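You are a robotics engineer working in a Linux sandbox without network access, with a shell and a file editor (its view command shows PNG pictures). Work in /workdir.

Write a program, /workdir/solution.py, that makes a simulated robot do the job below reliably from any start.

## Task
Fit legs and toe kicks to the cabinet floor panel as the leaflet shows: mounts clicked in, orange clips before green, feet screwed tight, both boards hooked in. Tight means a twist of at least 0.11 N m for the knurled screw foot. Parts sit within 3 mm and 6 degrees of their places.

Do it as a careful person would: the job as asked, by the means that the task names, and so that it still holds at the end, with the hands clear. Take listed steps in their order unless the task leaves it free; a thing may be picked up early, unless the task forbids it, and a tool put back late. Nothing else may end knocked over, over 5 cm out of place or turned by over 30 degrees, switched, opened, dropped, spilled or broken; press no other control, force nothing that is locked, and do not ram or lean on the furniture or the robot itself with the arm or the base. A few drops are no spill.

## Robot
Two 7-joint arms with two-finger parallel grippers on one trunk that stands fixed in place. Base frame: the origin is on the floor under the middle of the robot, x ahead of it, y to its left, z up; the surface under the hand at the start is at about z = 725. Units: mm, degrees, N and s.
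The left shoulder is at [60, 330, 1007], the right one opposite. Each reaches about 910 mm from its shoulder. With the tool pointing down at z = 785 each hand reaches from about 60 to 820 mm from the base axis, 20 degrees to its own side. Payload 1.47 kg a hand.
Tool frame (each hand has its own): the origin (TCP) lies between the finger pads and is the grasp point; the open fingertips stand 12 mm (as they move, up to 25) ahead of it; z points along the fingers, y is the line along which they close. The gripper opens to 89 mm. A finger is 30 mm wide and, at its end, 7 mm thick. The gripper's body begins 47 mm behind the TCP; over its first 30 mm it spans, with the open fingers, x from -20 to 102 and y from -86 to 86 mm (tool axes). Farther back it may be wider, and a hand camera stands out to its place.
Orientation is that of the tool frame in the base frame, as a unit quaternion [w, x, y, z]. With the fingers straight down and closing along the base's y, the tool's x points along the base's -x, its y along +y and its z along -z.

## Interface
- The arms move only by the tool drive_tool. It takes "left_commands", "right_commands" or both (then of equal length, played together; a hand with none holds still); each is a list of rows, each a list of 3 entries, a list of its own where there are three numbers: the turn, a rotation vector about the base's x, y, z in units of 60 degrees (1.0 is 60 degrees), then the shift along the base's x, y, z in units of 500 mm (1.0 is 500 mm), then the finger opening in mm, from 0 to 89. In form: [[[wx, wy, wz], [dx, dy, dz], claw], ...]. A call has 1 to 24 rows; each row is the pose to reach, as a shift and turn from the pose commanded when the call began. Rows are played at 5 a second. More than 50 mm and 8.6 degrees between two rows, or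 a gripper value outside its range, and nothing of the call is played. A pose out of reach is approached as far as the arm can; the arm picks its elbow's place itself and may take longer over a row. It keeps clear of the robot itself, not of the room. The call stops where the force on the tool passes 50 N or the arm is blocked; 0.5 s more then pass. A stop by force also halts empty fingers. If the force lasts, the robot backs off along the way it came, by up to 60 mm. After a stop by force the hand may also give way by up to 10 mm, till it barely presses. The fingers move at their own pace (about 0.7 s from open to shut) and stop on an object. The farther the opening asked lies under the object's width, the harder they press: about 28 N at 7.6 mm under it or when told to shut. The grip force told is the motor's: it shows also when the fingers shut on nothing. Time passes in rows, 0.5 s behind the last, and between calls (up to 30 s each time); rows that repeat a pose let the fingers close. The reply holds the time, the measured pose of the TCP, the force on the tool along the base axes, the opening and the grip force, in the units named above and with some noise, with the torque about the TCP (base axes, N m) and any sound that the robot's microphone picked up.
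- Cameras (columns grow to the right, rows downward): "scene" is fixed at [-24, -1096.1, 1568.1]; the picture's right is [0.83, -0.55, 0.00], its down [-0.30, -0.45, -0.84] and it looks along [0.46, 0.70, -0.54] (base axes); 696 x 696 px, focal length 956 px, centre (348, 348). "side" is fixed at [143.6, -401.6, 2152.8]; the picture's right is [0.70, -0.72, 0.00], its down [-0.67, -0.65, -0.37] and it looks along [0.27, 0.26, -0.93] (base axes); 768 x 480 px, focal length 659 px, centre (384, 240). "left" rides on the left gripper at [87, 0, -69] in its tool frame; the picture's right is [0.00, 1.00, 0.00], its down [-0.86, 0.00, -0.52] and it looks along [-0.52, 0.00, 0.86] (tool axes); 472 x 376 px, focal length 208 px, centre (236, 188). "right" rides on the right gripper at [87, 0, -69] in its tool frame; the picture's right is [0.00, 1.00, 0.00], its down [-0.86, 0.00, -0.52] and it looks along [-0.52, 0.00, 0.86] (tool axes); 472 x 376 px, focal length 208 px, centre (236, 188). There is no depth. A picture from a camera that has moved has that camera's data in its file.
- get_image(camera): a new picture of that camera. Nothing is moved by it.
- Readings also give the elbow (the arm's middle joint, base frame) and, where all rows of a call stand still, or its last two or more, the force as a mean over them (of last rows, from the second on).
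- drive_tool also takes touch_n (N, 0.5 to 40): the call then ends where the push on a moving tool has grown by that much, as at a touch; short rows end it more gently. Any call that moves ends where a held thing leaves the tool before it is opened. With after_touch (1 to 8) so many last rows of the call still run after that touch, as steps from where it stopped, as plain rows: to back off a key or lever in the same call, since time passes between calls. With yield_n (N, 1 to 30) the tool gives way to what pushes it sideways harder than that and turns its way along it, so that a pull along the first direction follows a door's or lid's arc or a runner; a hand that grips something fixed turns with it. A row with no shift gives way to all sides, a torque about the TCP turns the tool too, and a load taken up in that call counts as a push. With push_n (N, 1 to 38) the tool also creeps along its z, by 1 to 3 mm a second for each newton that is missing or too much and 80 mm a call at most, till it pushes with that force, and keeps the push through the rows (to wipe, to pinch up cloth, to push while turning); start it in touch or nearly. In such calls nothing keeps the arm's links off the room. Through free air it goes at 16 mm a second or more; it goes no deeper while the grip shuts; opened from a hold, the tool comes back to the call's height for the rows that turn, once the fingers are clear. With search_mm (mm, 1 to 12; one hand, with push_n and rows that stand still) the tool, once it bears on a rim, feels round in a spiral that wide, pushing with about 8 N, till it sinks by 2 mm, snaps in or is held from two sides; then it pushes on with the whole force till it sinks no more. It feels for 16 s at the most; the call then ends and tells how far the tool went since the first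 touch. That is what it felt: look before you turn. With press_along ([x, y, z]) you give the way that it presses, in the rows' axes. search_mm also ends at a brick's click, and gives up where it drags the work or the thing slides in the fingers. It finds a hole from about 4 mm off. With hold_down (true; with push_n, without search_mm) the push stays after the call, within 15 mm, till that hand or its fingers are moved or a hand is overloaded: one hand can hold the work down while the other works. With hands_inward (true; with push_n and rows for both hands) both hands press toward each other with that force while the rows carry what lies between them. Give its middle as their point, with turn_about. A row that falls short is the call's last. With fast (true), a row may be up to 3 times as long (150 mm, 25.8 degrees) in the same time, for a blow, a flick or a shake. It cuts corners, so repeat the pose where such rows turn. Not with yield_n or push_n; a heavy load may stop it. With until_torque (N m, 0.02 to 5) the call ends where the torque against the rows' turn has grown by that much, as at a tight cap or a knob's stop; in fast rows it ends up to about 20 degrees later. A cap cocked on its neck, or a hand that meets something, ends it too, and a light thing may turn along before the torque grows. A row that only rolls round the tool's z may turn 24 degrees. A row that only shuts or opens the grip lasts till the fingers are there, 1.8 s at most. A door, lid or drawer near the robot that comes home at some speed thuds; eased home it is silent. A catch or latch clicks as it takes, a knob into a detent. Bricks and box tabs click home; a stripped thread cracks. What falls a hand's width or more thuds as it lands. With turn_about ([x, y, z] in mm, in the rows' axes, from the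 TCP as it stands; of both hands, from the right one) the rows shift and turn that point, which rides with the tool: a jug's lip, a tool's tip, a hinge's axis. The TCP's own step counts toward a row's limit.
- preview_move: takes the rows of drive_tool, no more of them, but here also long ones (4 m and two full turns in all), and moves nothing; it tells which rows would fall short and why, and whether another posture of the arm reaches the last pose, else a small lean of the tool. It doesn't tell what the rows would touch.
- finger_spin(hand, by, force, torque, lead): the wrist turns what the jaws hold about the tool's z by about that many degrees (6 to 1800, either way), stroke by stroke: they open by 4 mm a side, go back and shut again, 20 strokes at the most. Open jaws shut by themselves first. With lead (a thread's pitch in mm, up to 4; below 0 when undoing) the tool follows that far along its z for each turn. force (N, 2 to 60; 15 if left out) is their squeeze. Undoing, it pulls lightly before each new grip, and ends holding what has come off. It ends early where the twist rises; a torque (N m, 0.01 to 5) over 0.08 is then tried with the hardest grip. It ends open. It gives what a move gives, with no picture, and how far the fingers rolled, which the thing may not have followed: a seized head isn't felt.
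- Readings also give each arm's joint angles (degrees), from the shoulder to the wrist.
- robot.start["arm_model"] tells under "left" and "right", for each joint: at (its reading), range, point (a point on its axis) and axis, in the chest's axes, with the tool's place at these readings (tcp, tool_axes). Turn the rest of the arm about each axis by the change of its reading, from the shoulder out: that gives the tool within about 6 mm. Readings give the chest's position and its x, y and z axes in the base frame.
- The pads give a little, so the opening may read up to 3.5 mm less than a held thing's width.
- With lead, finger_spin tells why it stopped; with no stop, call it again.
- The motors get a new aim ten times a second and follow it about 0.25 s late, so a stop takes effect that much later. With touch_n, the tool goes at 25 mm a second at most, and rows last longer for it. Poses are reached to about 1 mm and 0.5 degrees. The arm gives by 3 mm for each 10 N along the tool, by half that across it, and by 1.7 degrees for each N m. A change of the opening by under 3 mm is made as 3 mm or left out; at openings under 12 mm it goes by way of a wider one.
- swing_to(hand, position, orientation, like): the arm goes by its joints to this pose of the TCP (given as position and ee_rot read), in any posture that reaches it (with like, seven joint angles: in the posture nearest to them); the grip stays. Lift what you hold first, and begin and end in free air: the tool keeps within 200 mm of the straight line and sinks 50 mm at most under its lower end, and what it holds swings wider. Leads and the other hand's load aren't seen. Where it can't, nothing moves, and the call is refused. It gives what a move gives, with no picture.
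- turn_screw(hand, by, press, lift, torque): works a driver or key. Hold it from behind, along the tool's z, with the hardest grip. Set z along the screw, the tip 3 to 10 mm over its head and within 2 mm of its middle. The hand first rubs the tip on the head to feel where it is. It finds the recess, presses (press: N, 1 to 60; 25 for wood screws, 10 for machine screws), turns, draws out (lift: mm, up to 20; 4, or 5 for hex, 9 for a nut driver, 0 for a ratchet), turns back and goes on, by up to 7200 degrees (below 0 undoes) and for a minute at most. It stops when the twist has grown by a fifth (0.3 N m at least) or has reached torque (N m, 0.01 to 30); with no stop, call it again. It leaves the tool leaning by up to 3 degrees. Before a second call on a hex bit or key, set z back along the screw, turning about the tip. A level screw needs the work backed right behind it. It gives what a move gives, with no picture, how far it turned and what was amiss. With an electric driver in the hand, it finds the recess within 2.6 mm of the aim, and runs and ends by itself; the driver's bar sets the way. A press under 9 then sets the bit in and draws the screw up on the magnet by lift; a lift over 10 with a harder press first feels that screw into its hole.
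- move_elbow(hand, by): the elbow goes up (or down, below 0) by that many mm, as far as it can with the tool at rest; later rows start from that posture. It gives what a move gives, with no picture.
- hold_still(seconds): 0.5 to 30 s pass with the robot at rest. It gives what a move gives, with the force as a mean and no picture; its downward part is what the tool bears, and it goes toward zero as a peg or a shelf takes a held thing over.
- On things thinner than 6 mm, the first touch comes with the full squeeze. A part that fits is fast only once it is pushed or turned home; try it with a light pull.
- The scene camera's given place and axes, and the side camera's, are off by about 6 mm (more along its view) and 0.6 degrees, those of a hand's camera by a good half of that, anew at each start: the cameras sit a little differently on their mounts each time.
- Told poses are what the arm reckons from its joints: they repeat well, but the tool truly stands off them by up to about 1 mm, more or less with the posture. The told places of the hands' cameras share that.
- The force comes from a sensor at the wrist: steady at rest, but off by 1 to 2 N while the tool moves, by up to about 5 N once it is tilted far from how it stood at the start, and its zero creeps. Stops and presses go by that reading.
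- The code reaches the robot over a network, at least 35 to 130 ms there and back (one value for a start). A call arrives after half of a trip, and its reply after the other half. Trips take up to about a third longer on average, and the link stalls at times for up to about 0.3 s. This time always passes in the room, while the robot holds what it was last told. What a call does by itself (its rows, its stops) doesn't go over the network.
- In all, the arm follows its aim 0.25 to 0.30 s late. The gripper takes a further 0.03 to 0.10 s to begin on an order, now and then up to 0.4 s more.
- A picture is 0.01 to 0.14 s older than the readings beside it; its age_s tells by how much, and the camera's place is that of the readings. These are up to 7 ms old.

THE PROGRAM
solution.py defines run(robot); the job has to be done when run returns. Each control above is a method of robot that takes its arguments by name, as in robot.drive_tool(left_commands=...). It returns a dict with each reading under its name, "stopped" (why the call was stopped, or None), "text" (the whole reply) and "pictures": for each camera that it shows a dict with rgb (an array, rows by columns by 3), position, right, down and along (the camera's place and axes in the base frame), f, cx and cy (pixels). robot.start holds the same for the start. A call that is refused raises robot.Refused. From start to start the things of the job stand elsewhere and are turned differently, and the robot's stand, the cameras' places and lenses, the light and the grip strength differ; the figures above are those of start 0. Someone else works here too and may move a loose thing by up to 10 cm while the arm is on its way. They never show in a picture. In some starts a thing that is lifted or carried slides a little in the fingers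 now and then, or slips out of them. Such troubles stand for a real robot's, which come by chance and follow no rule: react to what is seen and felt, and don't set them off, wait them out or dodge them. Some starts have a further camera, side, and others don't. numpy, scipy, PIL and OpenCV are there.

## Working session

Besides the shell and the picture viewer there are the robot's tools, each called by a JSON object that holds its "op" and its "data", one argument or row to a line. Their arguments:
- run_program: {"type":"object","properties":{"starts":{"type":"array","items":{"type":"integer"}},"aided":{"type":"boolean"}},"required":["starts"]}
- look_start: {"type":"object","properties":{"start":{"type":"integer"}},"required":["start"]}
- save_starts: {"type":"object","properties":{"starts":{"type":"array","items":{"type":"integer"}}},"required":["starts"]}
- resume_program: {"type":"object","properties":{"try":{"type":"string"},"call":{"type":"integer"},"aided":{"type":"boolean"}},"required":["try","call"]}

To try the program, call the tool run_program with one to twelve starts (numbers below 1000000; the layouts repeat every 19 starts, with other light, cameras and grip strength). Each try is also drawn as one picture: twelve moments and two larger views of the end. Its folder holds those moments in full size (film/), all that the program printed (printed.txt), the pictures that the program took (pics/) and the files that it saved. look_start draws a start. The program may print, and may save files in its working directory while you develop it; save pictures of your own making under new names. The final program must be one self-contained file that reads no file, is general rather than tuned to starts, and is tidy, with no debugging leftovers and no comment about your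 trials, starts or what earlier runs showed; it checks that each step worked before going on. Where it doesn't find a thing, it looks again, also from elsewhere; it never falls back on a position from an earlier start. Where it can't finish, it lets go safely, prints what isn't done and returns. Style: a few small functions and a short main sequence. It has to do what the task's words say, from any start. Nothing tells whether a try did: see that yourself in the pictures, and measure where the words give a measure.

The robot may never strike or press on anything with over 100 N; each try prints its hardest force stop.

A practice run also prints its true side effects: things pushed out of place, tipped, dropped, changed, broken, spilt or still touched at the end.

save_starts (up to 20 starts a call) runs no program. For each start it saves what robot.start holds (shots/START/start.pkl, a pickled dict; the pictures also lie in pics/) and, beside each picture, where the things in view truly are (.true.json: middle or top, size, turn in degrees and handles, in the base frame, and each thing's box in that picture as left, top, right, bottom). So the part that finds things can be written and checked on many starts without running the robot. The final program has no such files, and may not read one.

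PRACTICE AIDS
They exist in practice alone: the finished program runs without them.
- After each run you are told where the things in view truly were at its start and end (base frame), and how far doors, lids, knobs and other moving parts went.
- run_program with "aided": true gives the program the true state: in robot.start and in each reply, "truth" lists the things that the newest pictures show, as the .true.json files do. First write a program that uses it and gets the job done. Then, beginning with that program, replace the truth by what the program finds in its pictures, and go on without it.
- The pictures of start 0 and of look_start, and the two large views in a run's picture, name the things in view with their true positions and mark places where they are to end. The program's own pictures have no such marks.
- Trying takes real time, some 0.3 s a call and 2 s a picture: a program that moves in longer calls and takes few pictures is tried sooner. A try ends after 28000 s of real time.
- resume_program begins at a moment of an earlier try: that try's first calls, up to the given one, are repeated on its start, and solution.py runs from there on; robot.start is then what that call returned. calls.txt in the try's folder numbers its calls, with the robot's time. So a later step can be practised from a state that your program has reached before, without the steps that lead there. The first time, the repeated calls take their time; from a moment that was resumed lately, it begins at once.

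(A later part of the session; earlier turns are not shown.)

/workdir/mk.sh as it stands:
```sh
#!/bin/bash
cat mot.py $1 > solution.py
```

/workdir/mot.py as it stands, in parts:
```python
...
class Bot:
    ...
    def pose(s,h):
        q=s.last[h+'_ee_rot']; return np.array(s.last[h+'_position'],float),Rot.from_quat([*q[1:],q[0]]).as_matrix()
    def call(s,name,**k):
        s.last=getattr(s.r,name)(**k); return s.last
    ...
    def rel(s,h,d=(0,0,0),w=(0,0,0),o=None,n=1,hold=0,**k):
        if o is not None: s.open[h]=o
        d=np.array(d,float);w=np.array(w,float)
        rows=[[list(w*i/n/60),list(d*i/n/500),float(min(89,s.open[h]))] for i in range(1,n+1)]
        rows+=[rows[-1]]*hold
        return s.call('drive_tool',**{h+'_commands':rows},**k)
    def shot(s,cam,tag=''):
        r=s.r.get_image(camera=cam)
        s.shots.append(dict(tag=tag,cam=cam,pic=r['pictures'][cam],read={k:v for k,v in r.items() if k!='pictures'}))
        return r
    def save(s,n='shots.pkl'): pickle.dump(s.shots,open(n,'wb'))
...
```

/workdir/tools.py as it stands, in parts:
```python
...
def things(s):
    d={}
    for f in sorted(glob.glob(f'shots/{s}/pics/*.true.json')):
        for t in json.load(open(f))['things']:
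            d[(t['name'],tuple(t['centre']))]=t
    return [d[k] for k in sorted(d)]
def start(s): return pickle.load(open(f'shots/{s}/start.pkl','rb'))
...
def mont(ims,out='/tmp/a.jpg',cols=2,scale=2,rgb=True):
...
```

{"op": "resume_program", "data": {
  "try": "007_start0",
  "call": 41,
  "aided": true
}}

```text
start 0: the program ran to its end; ended at 286 s after 43 calls; force stops 0; side effects: none; picture: runs/008_start0/film.png
truly, at the start (base frame, mm): square cabinet leg middle [727.0, 229.0, 772.0], turned 150.0 degrees; square cabinet leg middle [503.0, 386.0, 772.0], turned -172.0 degrees; square cabinet leg middle [711.0, 158.0, 772.0], turned 152.0 degrees; square cabinet leg middle [565.0, 416.0, 772.0], turned 135.0 degrees; orange kick clip middle [440.0, -322.0, 732.0], turned -39.0 degrees; orange kick clip middle [762.0, -151.0, 732.0], turned 0.0 degrees; green kick clip middle [662.0, -525.0, 732.0], turned -114.0 degrees; green kick clip middle [825.0, -358.0, 732.0], turned -117.0 degrees; long toe kick middle [582.0, 324.0, 779.0], turned 179.0 degrees; short toe kick middle [639.0, -416.0, 779.0], turned -1.0 degrees; black leg mount middle [468.0, 143.0, 740.0], turned -180.0 degrees; knurled screw foot middle [434.0, -451.0, 743.0], turned -24.0 degrees; black leg mount middle [443.0, 253.0, 740.0], turned 177.0 degrees; knurled screw foot middle [560.0, -500.0, 743.0], turned 175.0 degrees; black leg mount middle [539.0, 151.0, 740.0], turned -90.0 degrees; knurled screw foot middle [665.0, -268.0, 743.0], turned -106.0 degrees
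truly, at the end (base frame, mm): square cabinet leg middle [727.0, 229.0, 772.0], turned 150.0 degrees; square cabinet leg middle [503.0, 386.0, 772.0], turned -172.0 degrees; square cabinet leg middle [517.0, 41.0, 793.0], turned -178.0 degrees; square cabinet leg middle [565.0, 416.0, 772.0], turned 135.0 degrees; orange kick clip middle [504.0, 41.0, 774.0], turned -90.0 degrees; orange kick clip middle [762.0, -151.0, 732.0], turned 0.0 degrees; green kick clip middle [662.0, -525.0, 732.0], turned -114.0 degrees; green kick clip middle [825.0, -358.0, 732.0], turned -117.0 degrees; long toe kick middle [582.0, 324.0, 779.0], turned 179.0 degrees; short toe kick middle [639.0, -416.0, 779.0], turned -1.0 degrees; black leg mount middle [517.0, 41.0, 752.0], turned -180.0 degrees; knurled screw foot middle [517.0, 41.0, 839.0], turned -21.0 degrees; black leg mount middle [443.0, 253.0, 740.0], turned 177.0 degrees; knurled screw foot middle [560.0, -500.0, 743.0], turned 175.0 degrees; black leg mount middle [539.0, 151.0, 740.0], turned -90.0 degrees; knurled screw foot middle [665.0, -268.0, 743.0], turned -106.0 degrees
0 0.1 q [53.7, 28.8, -17.7, 95.5, 10.4, 57.1, 122.9] stop  {'fingers rolled': 360.0, 'strokes': 3}
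[(' leg', [517.0, 41.0, 793.0], [745.0, 840.0], 0, 179.0), ('clip', [504.0, 41.0, 774.0], [767.0, 781.0], 0, -90.0), ('ount', [517.0, 41.0, 752.0], [737.0, 767.0], 0, -180.0), ('foot', [517.0, 41.0, 845.0], [826.0, 863.0], 0, -19.0)]
spin t 221.0 p [516.7, 40.4, 870.8] F [-0.7, 0.2, 0.7] T [-0.03, -0.09, 0.01] o 73.0 0.1 q [53.3, 28.8, -17.3, 95.6, 10.4, 56.9, 122.8] stop  {'fingers rolled': 360.0, 'strokes': 3}
[(' leg', [517.0, 41.0, 793.0], [745.0, 840.0], 0, 179.0), ('clip', [504.0, 41.0, 774.0], [767.0, 781.0], 0, -90.0), ('ount', [517.0, 41.0, 752.0], [737.0, 767.0], 0, -180.0), ('foot', [517.0, 41.0, 843.0], [824.0, 861.0], 0, -19.0)]
spin t 249.1 p [516.6, 40.5, 869.9] F [-0.8, 0.1, 0.9] T [0.0, -0.11, 0.01] o 73.0 0.0 q [53.3, 28.6, -17.1, 96.2, 10.1, 56.2, 123.3] stop  {'fingers rolled': 360.0, 'strokes': 3}
[(' leg', [517.0, 41.0, 793.0], [745.0, 840.0], 0, 179.0), ('clip', [504.0, 41.0, 774.0], [767.0, 781.0], 0, -90.0), ('ount', [517.0, 41.0, 752.0], [737.0, 767.0], 0, -180.0), ('foot', [517.0, 41.0, 841.0], [822.0, 859.0], 0, -19.0)]
spin t 286.2 p [515.7, 40.5, 868.7] F [-0.9, 0.3, 1.1] T [-0.04, -0.12, 0.01] o 72.6 0.1 q [47.3, 28.0, -10.0, 96.2, 6.3, 55.9, 67.7] stop the twist at the wrist rose to the torque asked for {'fingers rolled': 314.0, 'strokes': 4}
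[(' leg', [517.0, 41.0, 793.0], [745.0, 840.0], 0, -178.0), ('clip', [504.0, 41.0, 774.0], [767.0, 781.0], 0, -90.0), ('ount', [517.0, 41.0, 752.0], [737.0, 767.0], 0, -180.0), ('foot', [517.0, 41.0, 839.0], [820.0, 857.0], 0, -21.0)]
time_s: 286.2
left_position: [450.0, 299.9, 999.7]
left_ee_rot: [0.001, 0.0, 1.0, 0.001]
left_wrist_force: [0.1, 0.2, -0.3]
left_mean force: [0.16, 0.14, -0.27]
left_wrist_torque: [-0.04, 0.0, 0.0]
left_opening: 55.1
left_grip_force: 0.0
left_joint angles: [70.1, -31.6, -54.7, 127.0, -26.5, 74.2, -152.5]
left_elbow: [56.9, 464.0, 1272.9]
right_position: [515.7, 40.5, 868.7]
right_ee_rot: [-0.005, 0.959, -0.282, -0.002]
right_wrist_force: [-0.9, 0.3, 1.1]
right_mean force: [-0.8, 0.3, 1.05]
right_wrist_torque: [-0.04, -0.12, 0.01]
right_opening: 72.6
right_grip_force: 0.1
right_joint angles: [47.3, 28.0, -10.0, 96.2, 6.3, 55.9, 67.7]
right_elbow: [190.8, -201.8, 1241.0]
chest position: [0.1, 0.1, 1007.1]
chest axes: [[1.0, 0.0, 0.0], [0.0, 1.0, 0.0], [0.0, 0.0, 1.0]]
fingers rolled: 314.0
strokes: 4
stopped: the twist at the wrist rose to the torque asked for
```

```bash
cd /workdir; grep -v "^left_\|^right_\|^chest\|^time_s" runs/008*/printed.txt | sed "s/q \[[^]]*\]//; s/(' leg[^)]*), //; s/('ount[^)]*)//" | cut -c1-260 | head -16
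```

```text
grip t 77.3 p [446.7, -312.9, 752.2] F [0.0, 0.3, 0.4] T [-0.04, 0.01, 0.0] o 39.9 27.7  stop  {}
pre t 83.1 p [516.4, 40.1, 874.6] F [-0.1, 0.2, 0.1] T [-0.02, -0.01, 0.0] o 39.9 27.5  stop  {}
[('clip', [505.0, 40.0, 854.0], [847.0, 861.0], 0, -90.0), ]
touch t 88.5 p [516.8, 40.6, 794.4] F [-0.1, 0.2, 0.9] T [-0.06, 0.01, 0.01] o 39.9 27.9  stop stopped in row 24 (right hand): the force on the tool changed by as much as was asked; the {}
[('clip', [505.0, 41.0, 774.0], [767.0, 781.0], 0, -90.0), ]
push6 t 90.8 p [516.9, 40.7, 794.4] F [-1.0, -0.2, 6.4] T [-0.1, 0.11, -0.01] o 39.9 27.3  stop  {}
push12 t 93.0 p [516.9, 40.7, 794.3] F [-1.2, -1.2, 12.0] T [-0.21, 0.24, 0.02] o 39.9 27.6  stop  {}
push20 t 95.2 p [516.9, 40.7, 794.3] F [-1.5, -0.4, 19.4] T [-0.21, 0.29, 0.0] o 39.9 27.6  stop  {}
swing t 97.4 p [516.6, 40.6, 798.9] F [0.0, 0.3, 0.3] T [-0.04, 0.0, -0.01] o 60.0 0.1  stop  {}
[('clip', [505.0, 41.0, 774.0], [767.0, 781.0], 0, -90.0), ]
grip t 107.8 p [432.6, -451.3, 769.4] F [-0.1, 0.2, 0.4] T [-0.02, -0.02, 0.01] o 49.0 27.3  stop  {}
pre t 114.3 p [515.6, 40.5, 889.1] F [-0.1, 0.5, -0.2] T [-0.07, -0.01, 0.0] o 49.0 27.2  stop  {}
[('clip', [505.0, 41.0, 774.0], [767.0, 781.0], 0, -90.0), , ('foot', [516.0, 41.0, 863.0], [844.0, 882.0], 1, -24.0)]
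touch t 117.3 p [516.0, 40.5, 876.9] F [-0.1, 0.3, 0.9] T [-0.02, -0.01, -0.01] o 49.0 27.8  stop stopped in row 11 (right hand): the force on the tool changed by as much as was asked; the {}
[('clip', [504.0, 40.0, 774.0], [767.0, 781.0], 0, -89.0), , ('foot', [516.0, 41.0, 851.0], [832.0, 869.0], 0, -24.0)]
spin t 136.7 p [517.2, 41.1, 875.0] F [-0.2, 0.3, 0.2] T [-0.04, -0.03, 0.0] o 71.4 0.1  stop  {'fingers rolled': 360.0, 'strokes': 3}
```

```bash
cd /workdir; tail -6 runs/008_start0/calls.txt; cat > e5.py <<'E'
def run(robot):
    b=Bot(robot);h='right';t0=time.time()
    def T():
        r=b.shot(h); print([(t['name'][-4:],t['centre'],t['foot_top_z'],t['tilt'],t['yaw']) for t in r['truth'] if abs(t['centre'][1]-40)<30])
    def tq(tag):
        l=b.last;R=b.pose(h)[1];print(tag,round(time.time()-t0,1),l['time_s'],'yaw',round(np.degrees(np.arctan2(-R[1,0],-R[0,0])),1),l[h+'_position'],l[h+'_wrist_force'],l[h+'_wrist_torque'],l[h+'_opening'],l['stopped'],l.get('heard'))
    b.call('hold_still',seconds=.5);tq('s');print(b.last['text'])
    b.rel(h,o=60)
    b.rel(h,w=(0,0,160),n=8);tq('back')
    b.rel(h,o=0);tq('grip')
    b.rel(h,w=(0,0,-160),d=(0,0,-.9),n=8,until_torque=.12);tq('turn')
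    b.rel(h,o=60)
    b.rel(h,w=(0,0,160),n=8);tq('back');T()
    b.rel(h,o=0);tq('grip')
    b.rel(h,w=(0,0,-100),d=(0,0,-.5),n=8,until_torque=.12);tq('turn')
    for i in range(16):
        b.rel(h,w=(0,0,-6),n=2,hold=2);tq('step')
        if i%4==3:T()
    b.save()
E
./mk.sh e5.py
```

```text
79 221.0 s finger_spin
80 221.1 s get_image
81 249.1 s finger_spin
82 249.2 s get_image
83 286.2 s finger_spin
84 286.3 s get_image
```

{"op": "resume_program", "data": {
  "try": "008_start0",
  "call": 82,
  "aided": true
}}

```text
start 0: the program ran to its end; ended at 288 s after 30 calls; force stops 0; side effects: plinth foot0 is still touched; picture: runs/009_start0/film.png
truly, at the start (base frame, mm): square cabinet leg middle [727.0, 229.0, 772.0], turned 150.0 degrees; square cabinet leg middle [503.0, 386.0, 772.0], turned -172.0 degrees; square cabinet leg middle [711.0, 158.0, 772.0], turned 152.0 degrees; square cabinet leg middle [565.0, 416.0, 772.0], turned 135.0 degrees; orange kick clip middle [440.0, -322.0, 732.0], turned -39.0 degrees; orange kick clip middle [762.0, -151.0, 732.0], turned 0.0 degrees; green kick clip middle [662.0, -525.0, 732.0], turned -114.0 degrees; green kick clip middle [825.0, -358.0, 732.0], turned -117.0 degrees; long toe kick middle [582.0, 324.0, 779.0], turned 179.0 degrees; short toe kick middle [639.0, -416.0, 779.0], turned -1.0 degrees; black leg mount middle [468.0, 143.0, 740.0], turned -180.0 degrees; knurled screw foot middle [434.0, -451.0, 743.0], turned -24.0 degrees; black leg mount middle [443.0, 253.0, 740.0], turned 177.0 degrees; knurled screw foot middle [560.0, -500.0, 743.0], turned 175.0 degrees; black leg mount middle [539.0, 151.0, 740.0], turned -90.0 degrees; knurled screw foot middle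 [665.0, -268.0, 743.0], turned -106.0 degrees
truly, at the end (base frame, mm): square cabinet leg middle [727.0, 229.0, 772.0], turned 150.0 degrees; square cabinet leg middle [503.0, 386.0, 772.0], turned -172.0 degrees; square cabinet leg middle [516.0, 41.0, 793.0], turned 179.0 degrees; square cabinet leg middle [565.0, 416.0, 772.0], turned 135.0 degrees; orange kick clip middle [504.0, 41.0, 774.0], turned -90.0 degrees; orange kick clip middle [762.0, -151.0, 732.0], turned 0.0 degrees; green kick clip middle [662.0, -525.0, 732.0], turned -114.0 degrees; green kick clip middle [825.0, -358.0, 732.0], turned -117.0 degrees; long toe kick middle [582.0, 324.0, 779.0], turned 179.0 degrees; short toe kick middle [639.0, -416.0, 779.0], turned -1.0 degrees; black leg mount middle [517.0, 41.0, 752.0], turned -180.0 degrees; knurled screw foot middle [516.0, 41.0, 839.0], turned -15.0 degrees; black leg mount middle [443.0, 253.0, 740.0], turned 177.0 degrees; knurled screw foot middle [560.0, -500.0, 743.0], turned 175.0 degrees; black leg mount middle [539.0, 151.0, 740.0], turned -90.0 degrees; knurled screw foot middle [665.0, -268.0, 743.0], turned -106.0 degrees

step 29.8 265.8 yaw 143.6 [516.4, 40.5, 868.3] [-0.9, 0.7, 1.0] [-0.06, -0.09, 0.02] 49.0 None None
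step 32.6 267.2 yaw 137.5 [516.4, 40.5, 868.2] [-2.0, 1.0, 1.4] [0.04, 0.0, 0.03] 49.0 None None
step 35.1 268.7 yaw 131.7 [516.4, 40.6, 868.2] [-1.1, 0.3, 0.9] [0.0, -0.1, 0.02] 49.0 None None
step 37.6 270.1 yaw 125.6 [516.5, 40.6, 868.1] [-1.0, 0.6, 1.1] [-0.04, -0.11, 0.03] 49.0 None None
[(' leg', [517.0, 41.0, 793.0], [745.0, 840.0], 1, 179.0), ('clip', [504.0, 41.0, 774.0], [767.0, 781.0], 0, -90.0), ('ount', [517.0, 41.0, 752.0], [737.0, 767.0], 0, -180.0), ('foot', [517.0, 40.0, 839.0], [821.0, 858.0], 1, 57.0)]
step 41.4 271.6 yaw 119.9 [516.6, 40.6, 868.1] [-2.0, 1.1, 0.9] [0.05, -0.03, 0.04] 49.0 None None
step 43.8 273.0 yaw 113.5 [516.6, 40.5, 868.1] [-1.3, 0.8, 0.9] [0.0, -0.08, 0.02] 49.0 None None
step 46.4 274.4 yaw 107.8 [516.6, 40.6, 868.0] [-1.3, 0.9, 1.0] [0.04, -0.02, 0.03] 49.0 None None
step 48.9 275.9 yaw 101.4 [516.4, 40.7, 868.0] [-1.0, 0.5, 1.0] [-0.02, -0.1, 0.02] 49.0 None None
[(' leg', [517.0, 41.0, 793.0], [745.0, 840.0], 1, 179.0), ('clip', [504.0, 41.0, 774.0], [767.0, 781.0], 0, -90.0), ('ount', [517.0, 41.0, 752.0], [737.0, 767.0], 0, -180.0), ('foot', [516.0, 40.0, 839.0], [820.0, 858.0], 1, 33.0)]
step 52.2 277.4 yaw 95.5 [516.5, 40.7, 868.0] [-0.8, 0.4, 1.0] [-0.01, -0.11, 0.02] 49.0 None None
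step 54.7 278.8 yaw 89.7 [516.7, 40.8, 867.9] [-1.6, 1.0, 1.0] [0.05, 0.01, 0.03] 49.0 None None
step 57.9 280.2 yaw 83.7 [516.8, 40.6, 867.9] [-1.3, 1.0, 1.1] [0.03, -0.04, 0.02] 49.0 None None
step 60.2 281.6 yaw 77.7 [516.3, 41.1, 867.9] [-1.6, 1.0, 0.9] [0.04, 0.0, 0.03] 49.0 None None
[(' leg', [516.0, 41.0, 793.0], [745.0, 840.0], 0, 179.0), ('clip', [504.0, 41.0, 774.0], [767.0, 781.0], 0, -90.0), ('ount', [517.0, 41.0, 752.0], [737.0, 767.0], 0, -180.0), ('foot', [516.0, 40.0, 839.0], [820.0, 858.0], 1, 9.0)]
step 63.6 283.1 yaw 71.8 [516.5, 40.8, 867.8] [-1.8, 1.2, 0.9] [0.08, 0.03, 0.03] 49.0 None None
step 66.0 284.5 yaw 65.5 [516.7, 40.9, 867.8] [-1.8, 1.0, 1.1] [0.06, 0.01, 0.05] 49.0 None None
step 68.2 285.9 yaw 59.8 [516.7, 40.7, 867.8] [-0.9, 1.1, 0.9] [0.03, -0.09, 0.1] 49.0 None None
step 70.9 287.5 yaw 53.7 [516.3, 41.3, 867.7] [-1.5, 1.2, 1.0] [0.04, 0.01, 0.14] 49.0 None None
[(' leg', [516.0, 41.0, 793.0], [745.0, 840.0], 0, 179.0), ('clip', [504.0, 41.0, 774.0], [767.0, 781.0], 0, -90.0), ('ount', [517.0, 41.0, 752.0], [737.0, 767.0], 0, -180.0), ('foot', [516.0, 41.0, 839.0], [820.0, 858.0], 1, -15.0)]
```

```bash
cd /workdir; grep -v "^left_\|^right_\|^chest\|^time_s" runs/009*/printed.txt | cut -c1-260 | head -12
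```

```text
s 1.4 250.3 yaw 89.4 [516.3, 40.5, 869.5] [-0.8, 0.2, 0.8] [-0.03, -0.11, 0.0] 73.0 None None
back 5.8 253.6 yaw -110.4 [516.2, 39.9, 868.7] [-0.6, 0.1, 0.0] [-0.02, -0.08, 0.01] 60.0 None None
grip 8.4 255.1 yaw -110.4 [517.2, 40.6, 870.0] [0.1, -0.2, 3.3] [-0.09, -0.27, 0.02] 49.0 None None
turn 13.4 257.3 yaw 89.4 [515.6, 41.5, 869.2] [-0.8, 0.8, 3.8] [-0.02, -0.02, 0.02] 49.0 None None
back 18.0 260.5 yaw -110.1 [516.1, 40.5, 868.6] [-1.1, 0.2, 0.8] [-0.02, -0.13, 0.01] 60.0 None None
[(' leg', [517.0, 41.0, 793.0], [745.0, 840.0], 0, 179.0), ('clip', [504.0, 41.0, 774.0], [767.0, 781.0], 0, -90.0), ('ount', [517.0, 41.0, 752.0], [737.0, 767.0], 0, -180.0), ('foot', [517.0, 41.0, 840.0], [821.0, 858.0], 0, -179.0)]
grip 21.8 262.1 yaw -110.4 [516.8, 40.3, 868.9] [-0.8, 0.1, 0.9] [0.0, -0.11, 0.01] 49.0 None None
turn 26.5 264.3 yaw 149.5 [516.0, 40.7, 868.3] [-1.4, 0.8, 1.1] [0.02, 0.02, 0.02] 49.0 None None
step 29.8 265.8 yaw 143.6 [516.4, 40.5, 868.3] [-0.9, 0.7, 1.0] [-0.06, -0.09, 0.02] 49.0 None None
step 32.6 267.2 yaw 137.5 [516.4, 40.5, 868.2] [-2.0, 1.0, 1.4] [0.04, 0.0, 0.03] 49.0 None None
step 35.1 268.7 yaw 131.7 [516.4, 40.6, 868.2] [-1.1, 0.3, 0.9] [0.0, -0.1, 0.02] 49.0 None None
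step 37.6 270.1 yaw 125.6 [516.5, 40.6, 868.1] [-1.0, 0.6, 1.1] [-0.04, -0.11, 0.03] 49.0 None None
```

```bash
cd /workdir && ls && cat mot.py && cat tools.py && cat mk.sh && ls runs
```

```text
cal0.pkl
cal1.pkl
e1.py
e2.py
e3.py
e4.py
e5.py
fitx.py
m1.py
m2.py
m3.py
m4.py
m5.py
mk.sh
mot.py
pics
runs
shots
solution.py
start0
tools.py
import numpy as np, pickle, time
from scipy.spatial.transform import Rotation as Rot
DOWN=np.diag([-1.,1,-1])
def Rz(a): return Rot.from_euler('z',a,degrees=True).as_matrix()
def Ry(a): return Rot.from_euler('y',a,degrees=True).as_matrix()
def Rx(a): return Rot.from_euler('x',a,degrees=True).as_matrix()
class Bot:
    def __init__(s,robot):
        s.r=robot; s.last=robot.start; s.open={h:s.last[h+'_opening'] for h in('left','right')}; s.shots=[]
    def pose(s,h):
        q=s.last[h+'_ee_rot']; return np.array(s.last[h+'_position'],float),Rot.from_quat([*q[1:],q[0]]).as_matrix()
    def call(s,name,**k):
        s.last=getattr(s.r,name)(**k); return s.last
    def go(s,h,p,R=None,o=None,step=45,astep=8,hold=0,**k):
        p0,R0=s.pose(h)
        if R is None:R=R0
        if o is not None: s.open[h]=o
        d=np.array(p,float)-p0; w=Rot.from_matrix(R@R0.T).as_rotvec(degrees=True)
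        n=int(max(1,np.ceil(np.linalg.norm(d)/step),np.ceil(np.linalg.norm(w)/astep)))
        if n+hold>24:
            f=20/n
            s.go(h,p0+d*f,Rot.from_rotvec(w*f,degrees=True).as_matrix()@R0,o,step,astep,0,**k)
            if s.last['stopped']: return s.last
            return s.go(h,p,R,o,step,astep,hold,**k)
        rows=[[list(w*i/n/60),list(d*i/n/500),float(min(89,s.open[h]))] for i in range(1,n+1)]
        rows+=[rows[-1]]*hold
        return s.call('drive_tool',**{h+'_commands':rows},**k)
    def rel(s,h,d=(0,0,0),w=(0,0,0),o=None,n=1,hold=0,**k):
        if o is not None: s.open[h]=o
        d=np.array(d,float);w=np.array(w,float)
        rows=[[list(w*i/n/60),list(d*i/n/500),float(min(89,s.open[h]))] for i in range(1,n+1)]
        rows+=[rows[-1]]*hold
        return s.call('drive_tool',**{h+'_commands':rows},**k)
    def shot(s,cam,tag=''):
        r=s.r.get_image(camera=cam)
        s.shots.append(dict(tag=tag,cam=cam,pic=r['pictures'][cam],read={k:v for k,v in r.items() if k!='pictures'}))
        return r
    def save(s,n='shots.pkl'): pickle.dump(s.shots,open(n,'wb'))
    def show(s,h,tag=''):
        l=s.last
        print(tag,'t',l['time_s'],'p',l[h+'_position'],'F',l[h+'_wrist_force'],'T',l[h+'_wrist_torque'],'o',l[h+'_opening'],l[h+'_grip_force'],'q',l[h+'_joint angles'],'stop',(l['stopped'] or '')[:90],{k:v for k,v in l.items() if not k.startswith(('left','right','chest','stopped')) and k not in('text','pictures','time_s','stopped','truth','arm_model')})
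import json,glob,pickle,numpy as np,cv2
def things(s):
    d={}
    for f in sorted(glob.glob(f'shots/{s}/pics/*.true.json')):
        for t in json.load(open(f))['things']:
            d[(t['name'],tuple(t['centre']))]=t
    return [d[k] for k in sorted(d)]
def start(s): return pickle.load(open(f'shots/{s}/start.pkl','rb'))
def shots(run,n='shots.pkl'): return pickle.load(open(glob.glob(f'runs/{run}*/'+n)[0],'rb'))
def mont(ims,out='/tmp/a.jpg',cols=2,scale=2,rgb=True):
    ims=[cv2.resize(i[...,::-1] if rgb and i.ndim==3 else i,None,fx=scale,fy=scale,interpolation=cv2.INTER_CUBIC) for i in ims]
    ims=[cv2.cvtColor(i,cv2.COLOR_GRAY2BGR) if i.ndim==2 else i for i in ims]
    H=max(i.shape[0] for i in ims);W=max(i.shape[1] for i in ims)
    rows=(len(ims)+cols-1)//cols
    o=np.zeros((H*rows,W*cols,3),np.uint8)
    for k,i in enumerate(ims): o[k//cols*H:k//cols*H+i.shape[0],k%cols*W:k%cols*W+i.shape[1]]=i
    cv2.imwrite(out,o,[cv2.IMWRITE_JPEG_QUALITY,92])
#!/bin/bash
cat mot.py $1 > solution.py
002_start0
003_start0
004_start0
005_start0
006_start0
007_start0
008_start0
009_start0
```

```bash
cd /workdir && cat fitx.py && ls shots/0 shots/0/pics && python3 -c "
import tools
s=tools.start(0)
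print(s.keys())
import json
print(json.dumps(s['arm_model'],indent=0)[:3000])
"
```

```text
# development fitter: geometry + cameras
from tools import *
from scipy.spatial.transform import Rotation as Rot
from scipy.optimize import least_squares
from scipy.ndimage import map_coordinates
def Rz(a): return Rot.from_euler('z',a,degrees=True).as_matrix()
def cam(p,c):
    A=np.stack([p['right'],p['down'],p['along']],1)
    u,_,vt=np.linalg.svd(A);A=u@vt
    return p['position']+A@c[:3],A@Rot.from_rotvec(c[3:6],degrees=True).as_matrix(),p['f']*(1+(c[6] if len(c)>6 else 0)),np.array([p['cx']-.5,p['cy']-.5])
def proj(C,P):
    q=(P-C[0])@C[1]; return C[2]*q[:,:2]/q[:,2:]+C[3]
def loop(pts,z,n=8):
    pts=np.array(pts,float);pts=np.c_[pts,np.full(len(pts),z)]
    return np.vstack([seg(a,b,n) for a,b in zip(pts,np.roll(pts,-1,0))])
def seg(a,b,n=8):
    a=np.array(a,float);b=np.array(b,float);t=(np.arange(n)+1)/(n+1)
    return np.c_[a+t[:,None]*(b-a),np.tile((b-a)/np.linalg.norm(b-a),(n,1))]
def rect(cx,cy,wx,wy,z,n=8): return loop([(cx-wx/2,cy-wy/2),(cx+wx/2,cy-wy/2),(cx+wx/2,cy+wy/2),(cx-wx/2,cy+wy/2)],z,n)
def circ(r,z,n=32,c=(0,0)):
    a=np.arange(n)*2*np.pi/n; return np.c_[c[0]+r*np.cos(a),c[1]+r*np.sin(a),a*0+z,-np.sin(a),np.cos(a),a*0]
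def place(E,x,y,z,yaw):
    R=Rz(yaw);return np.c_[E[:,:3]@R.T+[x,y,z],E[:,3:]@R.T]
def match(img,C,E,r):
    uv=proj(C,E[:,:3]);t=proj(C,E[:,:3]+E[:,3:]*.1)-uv;t/=np.linalg.norm(t,axis=1)[:,None];n=t[:,::-1]*[1,-1]
    s=np.arange(-r-1,r+1.01,.5)
    prof=0
    for k in(-1.5,0,1.5):
        g=(uv+t*k)[:,None]+s[None,:,None]*n[:,None]
        prof=prof+cv2.remap(img,g[...,0].astype('f4'),g[...,1].astype('f4'),cv2.INTER_CUBIC)/3
    G=np.linalg.norm(prof[:,2:]-prof[:,:-2],axis=2);s=s[1:-1]
    W=G*np.exp(-.5*(s/(r*.8))**2)
    i=W[:,1:-1].argmax(1)+1;j=np.arange(len(i))
    a,b,c=G[j,i-1],G[j,i],G[j,i+1]
    d=s[i]+.5*np.clip(.5*(a-c)/np.minimum(a-2*b+c,-1e-6),-1,1)
    ok=(b>8)&(uv[:,0]>3)&(uv[:,0]<img.shape[1]-4)&(uv[:,1]>3)&(uv[:,1]<img.shape[0]-4)
    return uv+n*d[:,None],n,ok
def solve(views,model,par,free,radii=(8,5,3,2,2),prior={},show=None,verbose=True):
    """views: list of shots; model(par,shot)->edges; par: dict name->value"""
    par=dict(par)
    def C(p,v): return cam(v['pic'],np.array([p.get(v['cam']+str(i),0.) for i in range(7)]))
    ims=[v['pic']['rgb'].astype('f4') for v in views]
    for r in radii:
        M=[]
        for im,v in zip(ims,views):
            c=C(par,v);E=model(par,v);t,n,ok=match(im,c,E,r)
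            ok&=(((E[:,:3]-c[0])@c[1])[:,2]>10)
            if 'vis' in v: ok&=v['vis'](par,c,E)
            if v.get('mask',True):
                u=t.round().astype(int);ok&=~((u[:,1]>212)&((np.abs(u[:,0]-236)>65)|(u[:,1]>335)))
            M.append((t,n,ok))
        def res(x):
            p={**par,**dict(zip(free,x))}
            return np.concatenate([((proj(C(p,v),model(p,v)[:,:3])-t)*n).sum(1)[ok] for v,(t,n,ok) in zip(views,M)]+[[(p[k]-m)/s*.3 for k,(m,s) in prior.items()]])
        x=np.array([par.get(k,0.) for k in free],float)
        for it in range(4):
            r0=res(x);J=np.stack([(res(x+1e-4*e)-r0)/1e-4 for e in np.eye(len(x))],1);w=1/(1+(r0/max(.3,r/4))**2)
            x=x-np.linalg.solve(J.T@(J*w[:,None])+1e-2*np.eye(len(x)),J.T@(w*r0))
        import types;o=types.SimpleNamespace(x=x,fun=res(x))
        par.update(zip(free,o.x))
    if verbose:
        print('n',len(o.fun),'mad',np.median(np.abs(o.fun)).round(3),{k:round(float(par[k]),2 if k[-1]!='6' else 4) for k in free})
    if show:
        out=[]
        for v,(t,n,ok) in zip(views,M):
            uv=proj(C(par,v),model(par,v)[:,:3]);im=v['pic']['rgb']
            u=uv[ok] if ok.any() else uv
            c=(u.max(0)+u.min(0))/2;h=max((u.max(0)-u.min(0)).max()/2*1.4,20);k=240/h
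            A=np.array([[k,0,240-k*c[0]],[0,k,240-k*c[1]]]);w=cv2.warpAffine((255*(im/255)**.7).astype('u1'),A,(480,480),flags=cv2.INTER_CUBIC)
            for q,g in zip(uv,ok):
                if np.abs(q).max()<2000: cv2.circle(w,tuple((((q-c)*k+240)*16).astype(int)),20,(0,255,0) if g else (255,0,0),-1,cv2.LINE_AA,4)
            out.append(w)
        mont(out,show,cols=min(4,len(out)),scale=1)
    return par
shots/0:
pics
start.pkl

shots/0/pics:
000_left.json
000_left.png
000_left.true.json
000_right.json
000_right.png
000_right.true.json
000_scene.json
000_scene.png
000_scene.true.json
000_side.json
000_side.png
000_side.true.json
dict_keys(['stopped', 'text', 'time_s', 'left_position', 'left_ee_rot', 'left_wrist_force', 'left_wrist_torque', 'left_opening', 'left_grip_force', 'left_joint angles', 'left_elbow', 'right_position', 'right_ee_rot', 'right_wrist_force', 'right_wrist_torque', 'right_opening', 'right_grip_force', 'right_joint angles', 'right_elbow', 'chest position', 'chest axes', 'pictures', 'arm_model'])
{
"left": {
"at": [
77.35,
-20.74,
-60.88,
118.17,
-18.99,
73.17,
-156.27
],
"range": [
[
-175.0,
175.0
],
[
-116.0,
118.0
],
[
-175.0,
175.0
],
[
-3.0,
181.0
],
[
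-175.0,
175.0
],
[
-95.0,
178.0
],
[
-175.0,
175.0
]
],
"point": [
[
60.0,
330.0,
0.0
],
[
60.0,
330.0,
0.0
],
[
37.3,
431.2,
274.0
],
[
87.3,
418.0,
283.1
],
[
416.8,
300.1,
254.1
],
[
416.8,
300.1,
254.1
],
[
486.4,
269.6,
157.1
]
],
"axis": [
[
0.0,
0.0,
-1.0
],
[
0.9757,
0.219,
0.0
],
[
0.0775,
-0.3455,
-0.9352
],
[
0.296,
0.9037,
-0.3093
],
[
-0.8759,
0.386,
0.2896
],
[
0.4039,
0.9148,
0.0022
],
[
-0.0008,
-0.002,
1.0
]
],
"slides": [
false,
false,
false,
false,
false,
false,
false
],
"tcp": [
486.5,
269.9,
7.3
],
"tool_axes": [
[
-1.0,
0.0015,
-0.0008
],
[
0.0015,
1.0,
0.002
],
[
0.0008,
0.002,
-1.0
]
]
},
"right": {
"at": [
49.33,
-17.37,
-11.63,
118.88,
-3.53,
78.16,
-141.07
],
"range": [
[
-175.0,
175.0
],
[
-116.0,
118.0
],
[
-175.0,
175.0
],
[
-3.0,
181.0
],
[
-175.0,
175.0
],
[
-95.0,
178.0
],
[
-175.0,
175.0
]
],
"point": [
[
60.0,
-330.0,
0.0
],
[
60.0,
-330.0,
0.0
],
[
3.0,
-396.3,
279.6
],
[
43.0,
-366.0,
295.0
],
[
319.1,
-149.1,
300.5
],
[
319.1,
-149.1,
300.5
],
[
378.2,
-101.3,
203.6
]
],
"axis": [
[
0.0,
0.0,
1.0
],
[
-0.7584,
0.6518,
0.0
],
[
-0.1946,
-0.2264,
0.9544
],
[
-0.6175,
0.7843,
0.0602
],
[
0.7614,
0.6151,
-0.2048
],
[
-0.6284,
0.7779,
0.0
],
[
0.0002,
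0.0002,
-1.0
]
],
"slides": [
false,
false,
false,
false,
false,
false,
false
],
"tcp": [
378.3,
-101.3,
53.8
],
"tool_axes": [
[
-1.0,
-0.0001,
-0.0002
],
[
-0.0001,
1.0,
0.0002
],
[
0.0002,
0.0002,
-1.0
]
]
}
}
```

View /workdir/start0/pics/000_scene.png

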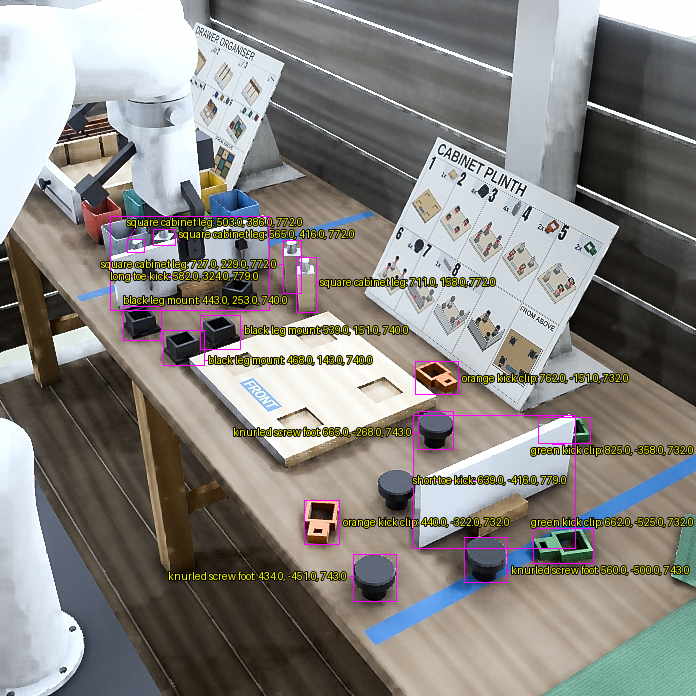

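```bash
cd /workdir && cat > lay.py <<'E'
from tools import *
PC={0:(590,-50),1:(590,-150),2:(690,-50),9:(640,-100),13:(640,0)}
for s in (3,4,6,10,14,15,16,18):PC[s]=(590,-100)
for s in (5,7,8,11,12,17):PC[s]=(590,-50)
def draw(s,k=.5):
    im=np.full((int(700*k),int(1300*k),3),200,'u1')
    def P(x,y): return (int((620-y)*k),int((1000-x)*k))
    def box(c,sz,yaw,col,fill=-1):
        a=np.radians(yaw);R=np.array([[np.cos(a),-np.sin(a)],[np.sin(a),np.cos(a)]])
        pts=[P(*(np.array(c[:2])+R@(np.array(q)*sz[:2]/2))) for q in((1,1),(1,-1),(-1,-1),(-1,1))]
        cv2.fillPoly(im,[np.array(pts)],col)
    box(PC[s],np.array([260,300]),0,(150,190,220))
    for t in things(s):
        n=t['name'];col={'bla':(30,30,30),'squ':(255,200,200),'ora':(0,120,255),'gre':(0,160,0),'knu':(100,60,100),'lon':(255,255,255),'sho':(255,255,255)}[n[:3]]
        box(t['centre'],np.array(t['size']),t['yaw'] if 'yaw' in t else t['turn'],col)
    for y in(330,-330):
        cv2.circle(im,P(60,y),int(720*k),(0,0,255),1)
    cv2.putText(im,str(s),(5,20),0,.7,(0,0,0),2)
    return im
if __name__=='__main__':
    print(things(0)[0])
    mont([draw(s,.38) for s in range(19)],'/tmp/a.jpg',cols=4,scale=1,rgb=False)
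E
python3 lay.py
```

```text
{'name': 'black leg mount', 'centre': [443.0, 253.0, 740.0], 'size': [50.0, 50.0, 30.0], 'yaw': 177.0, 'tilt': 0, 'foot_top_z': [725.0, 755.0], 'box': [261, 191, 290, 220]}
```

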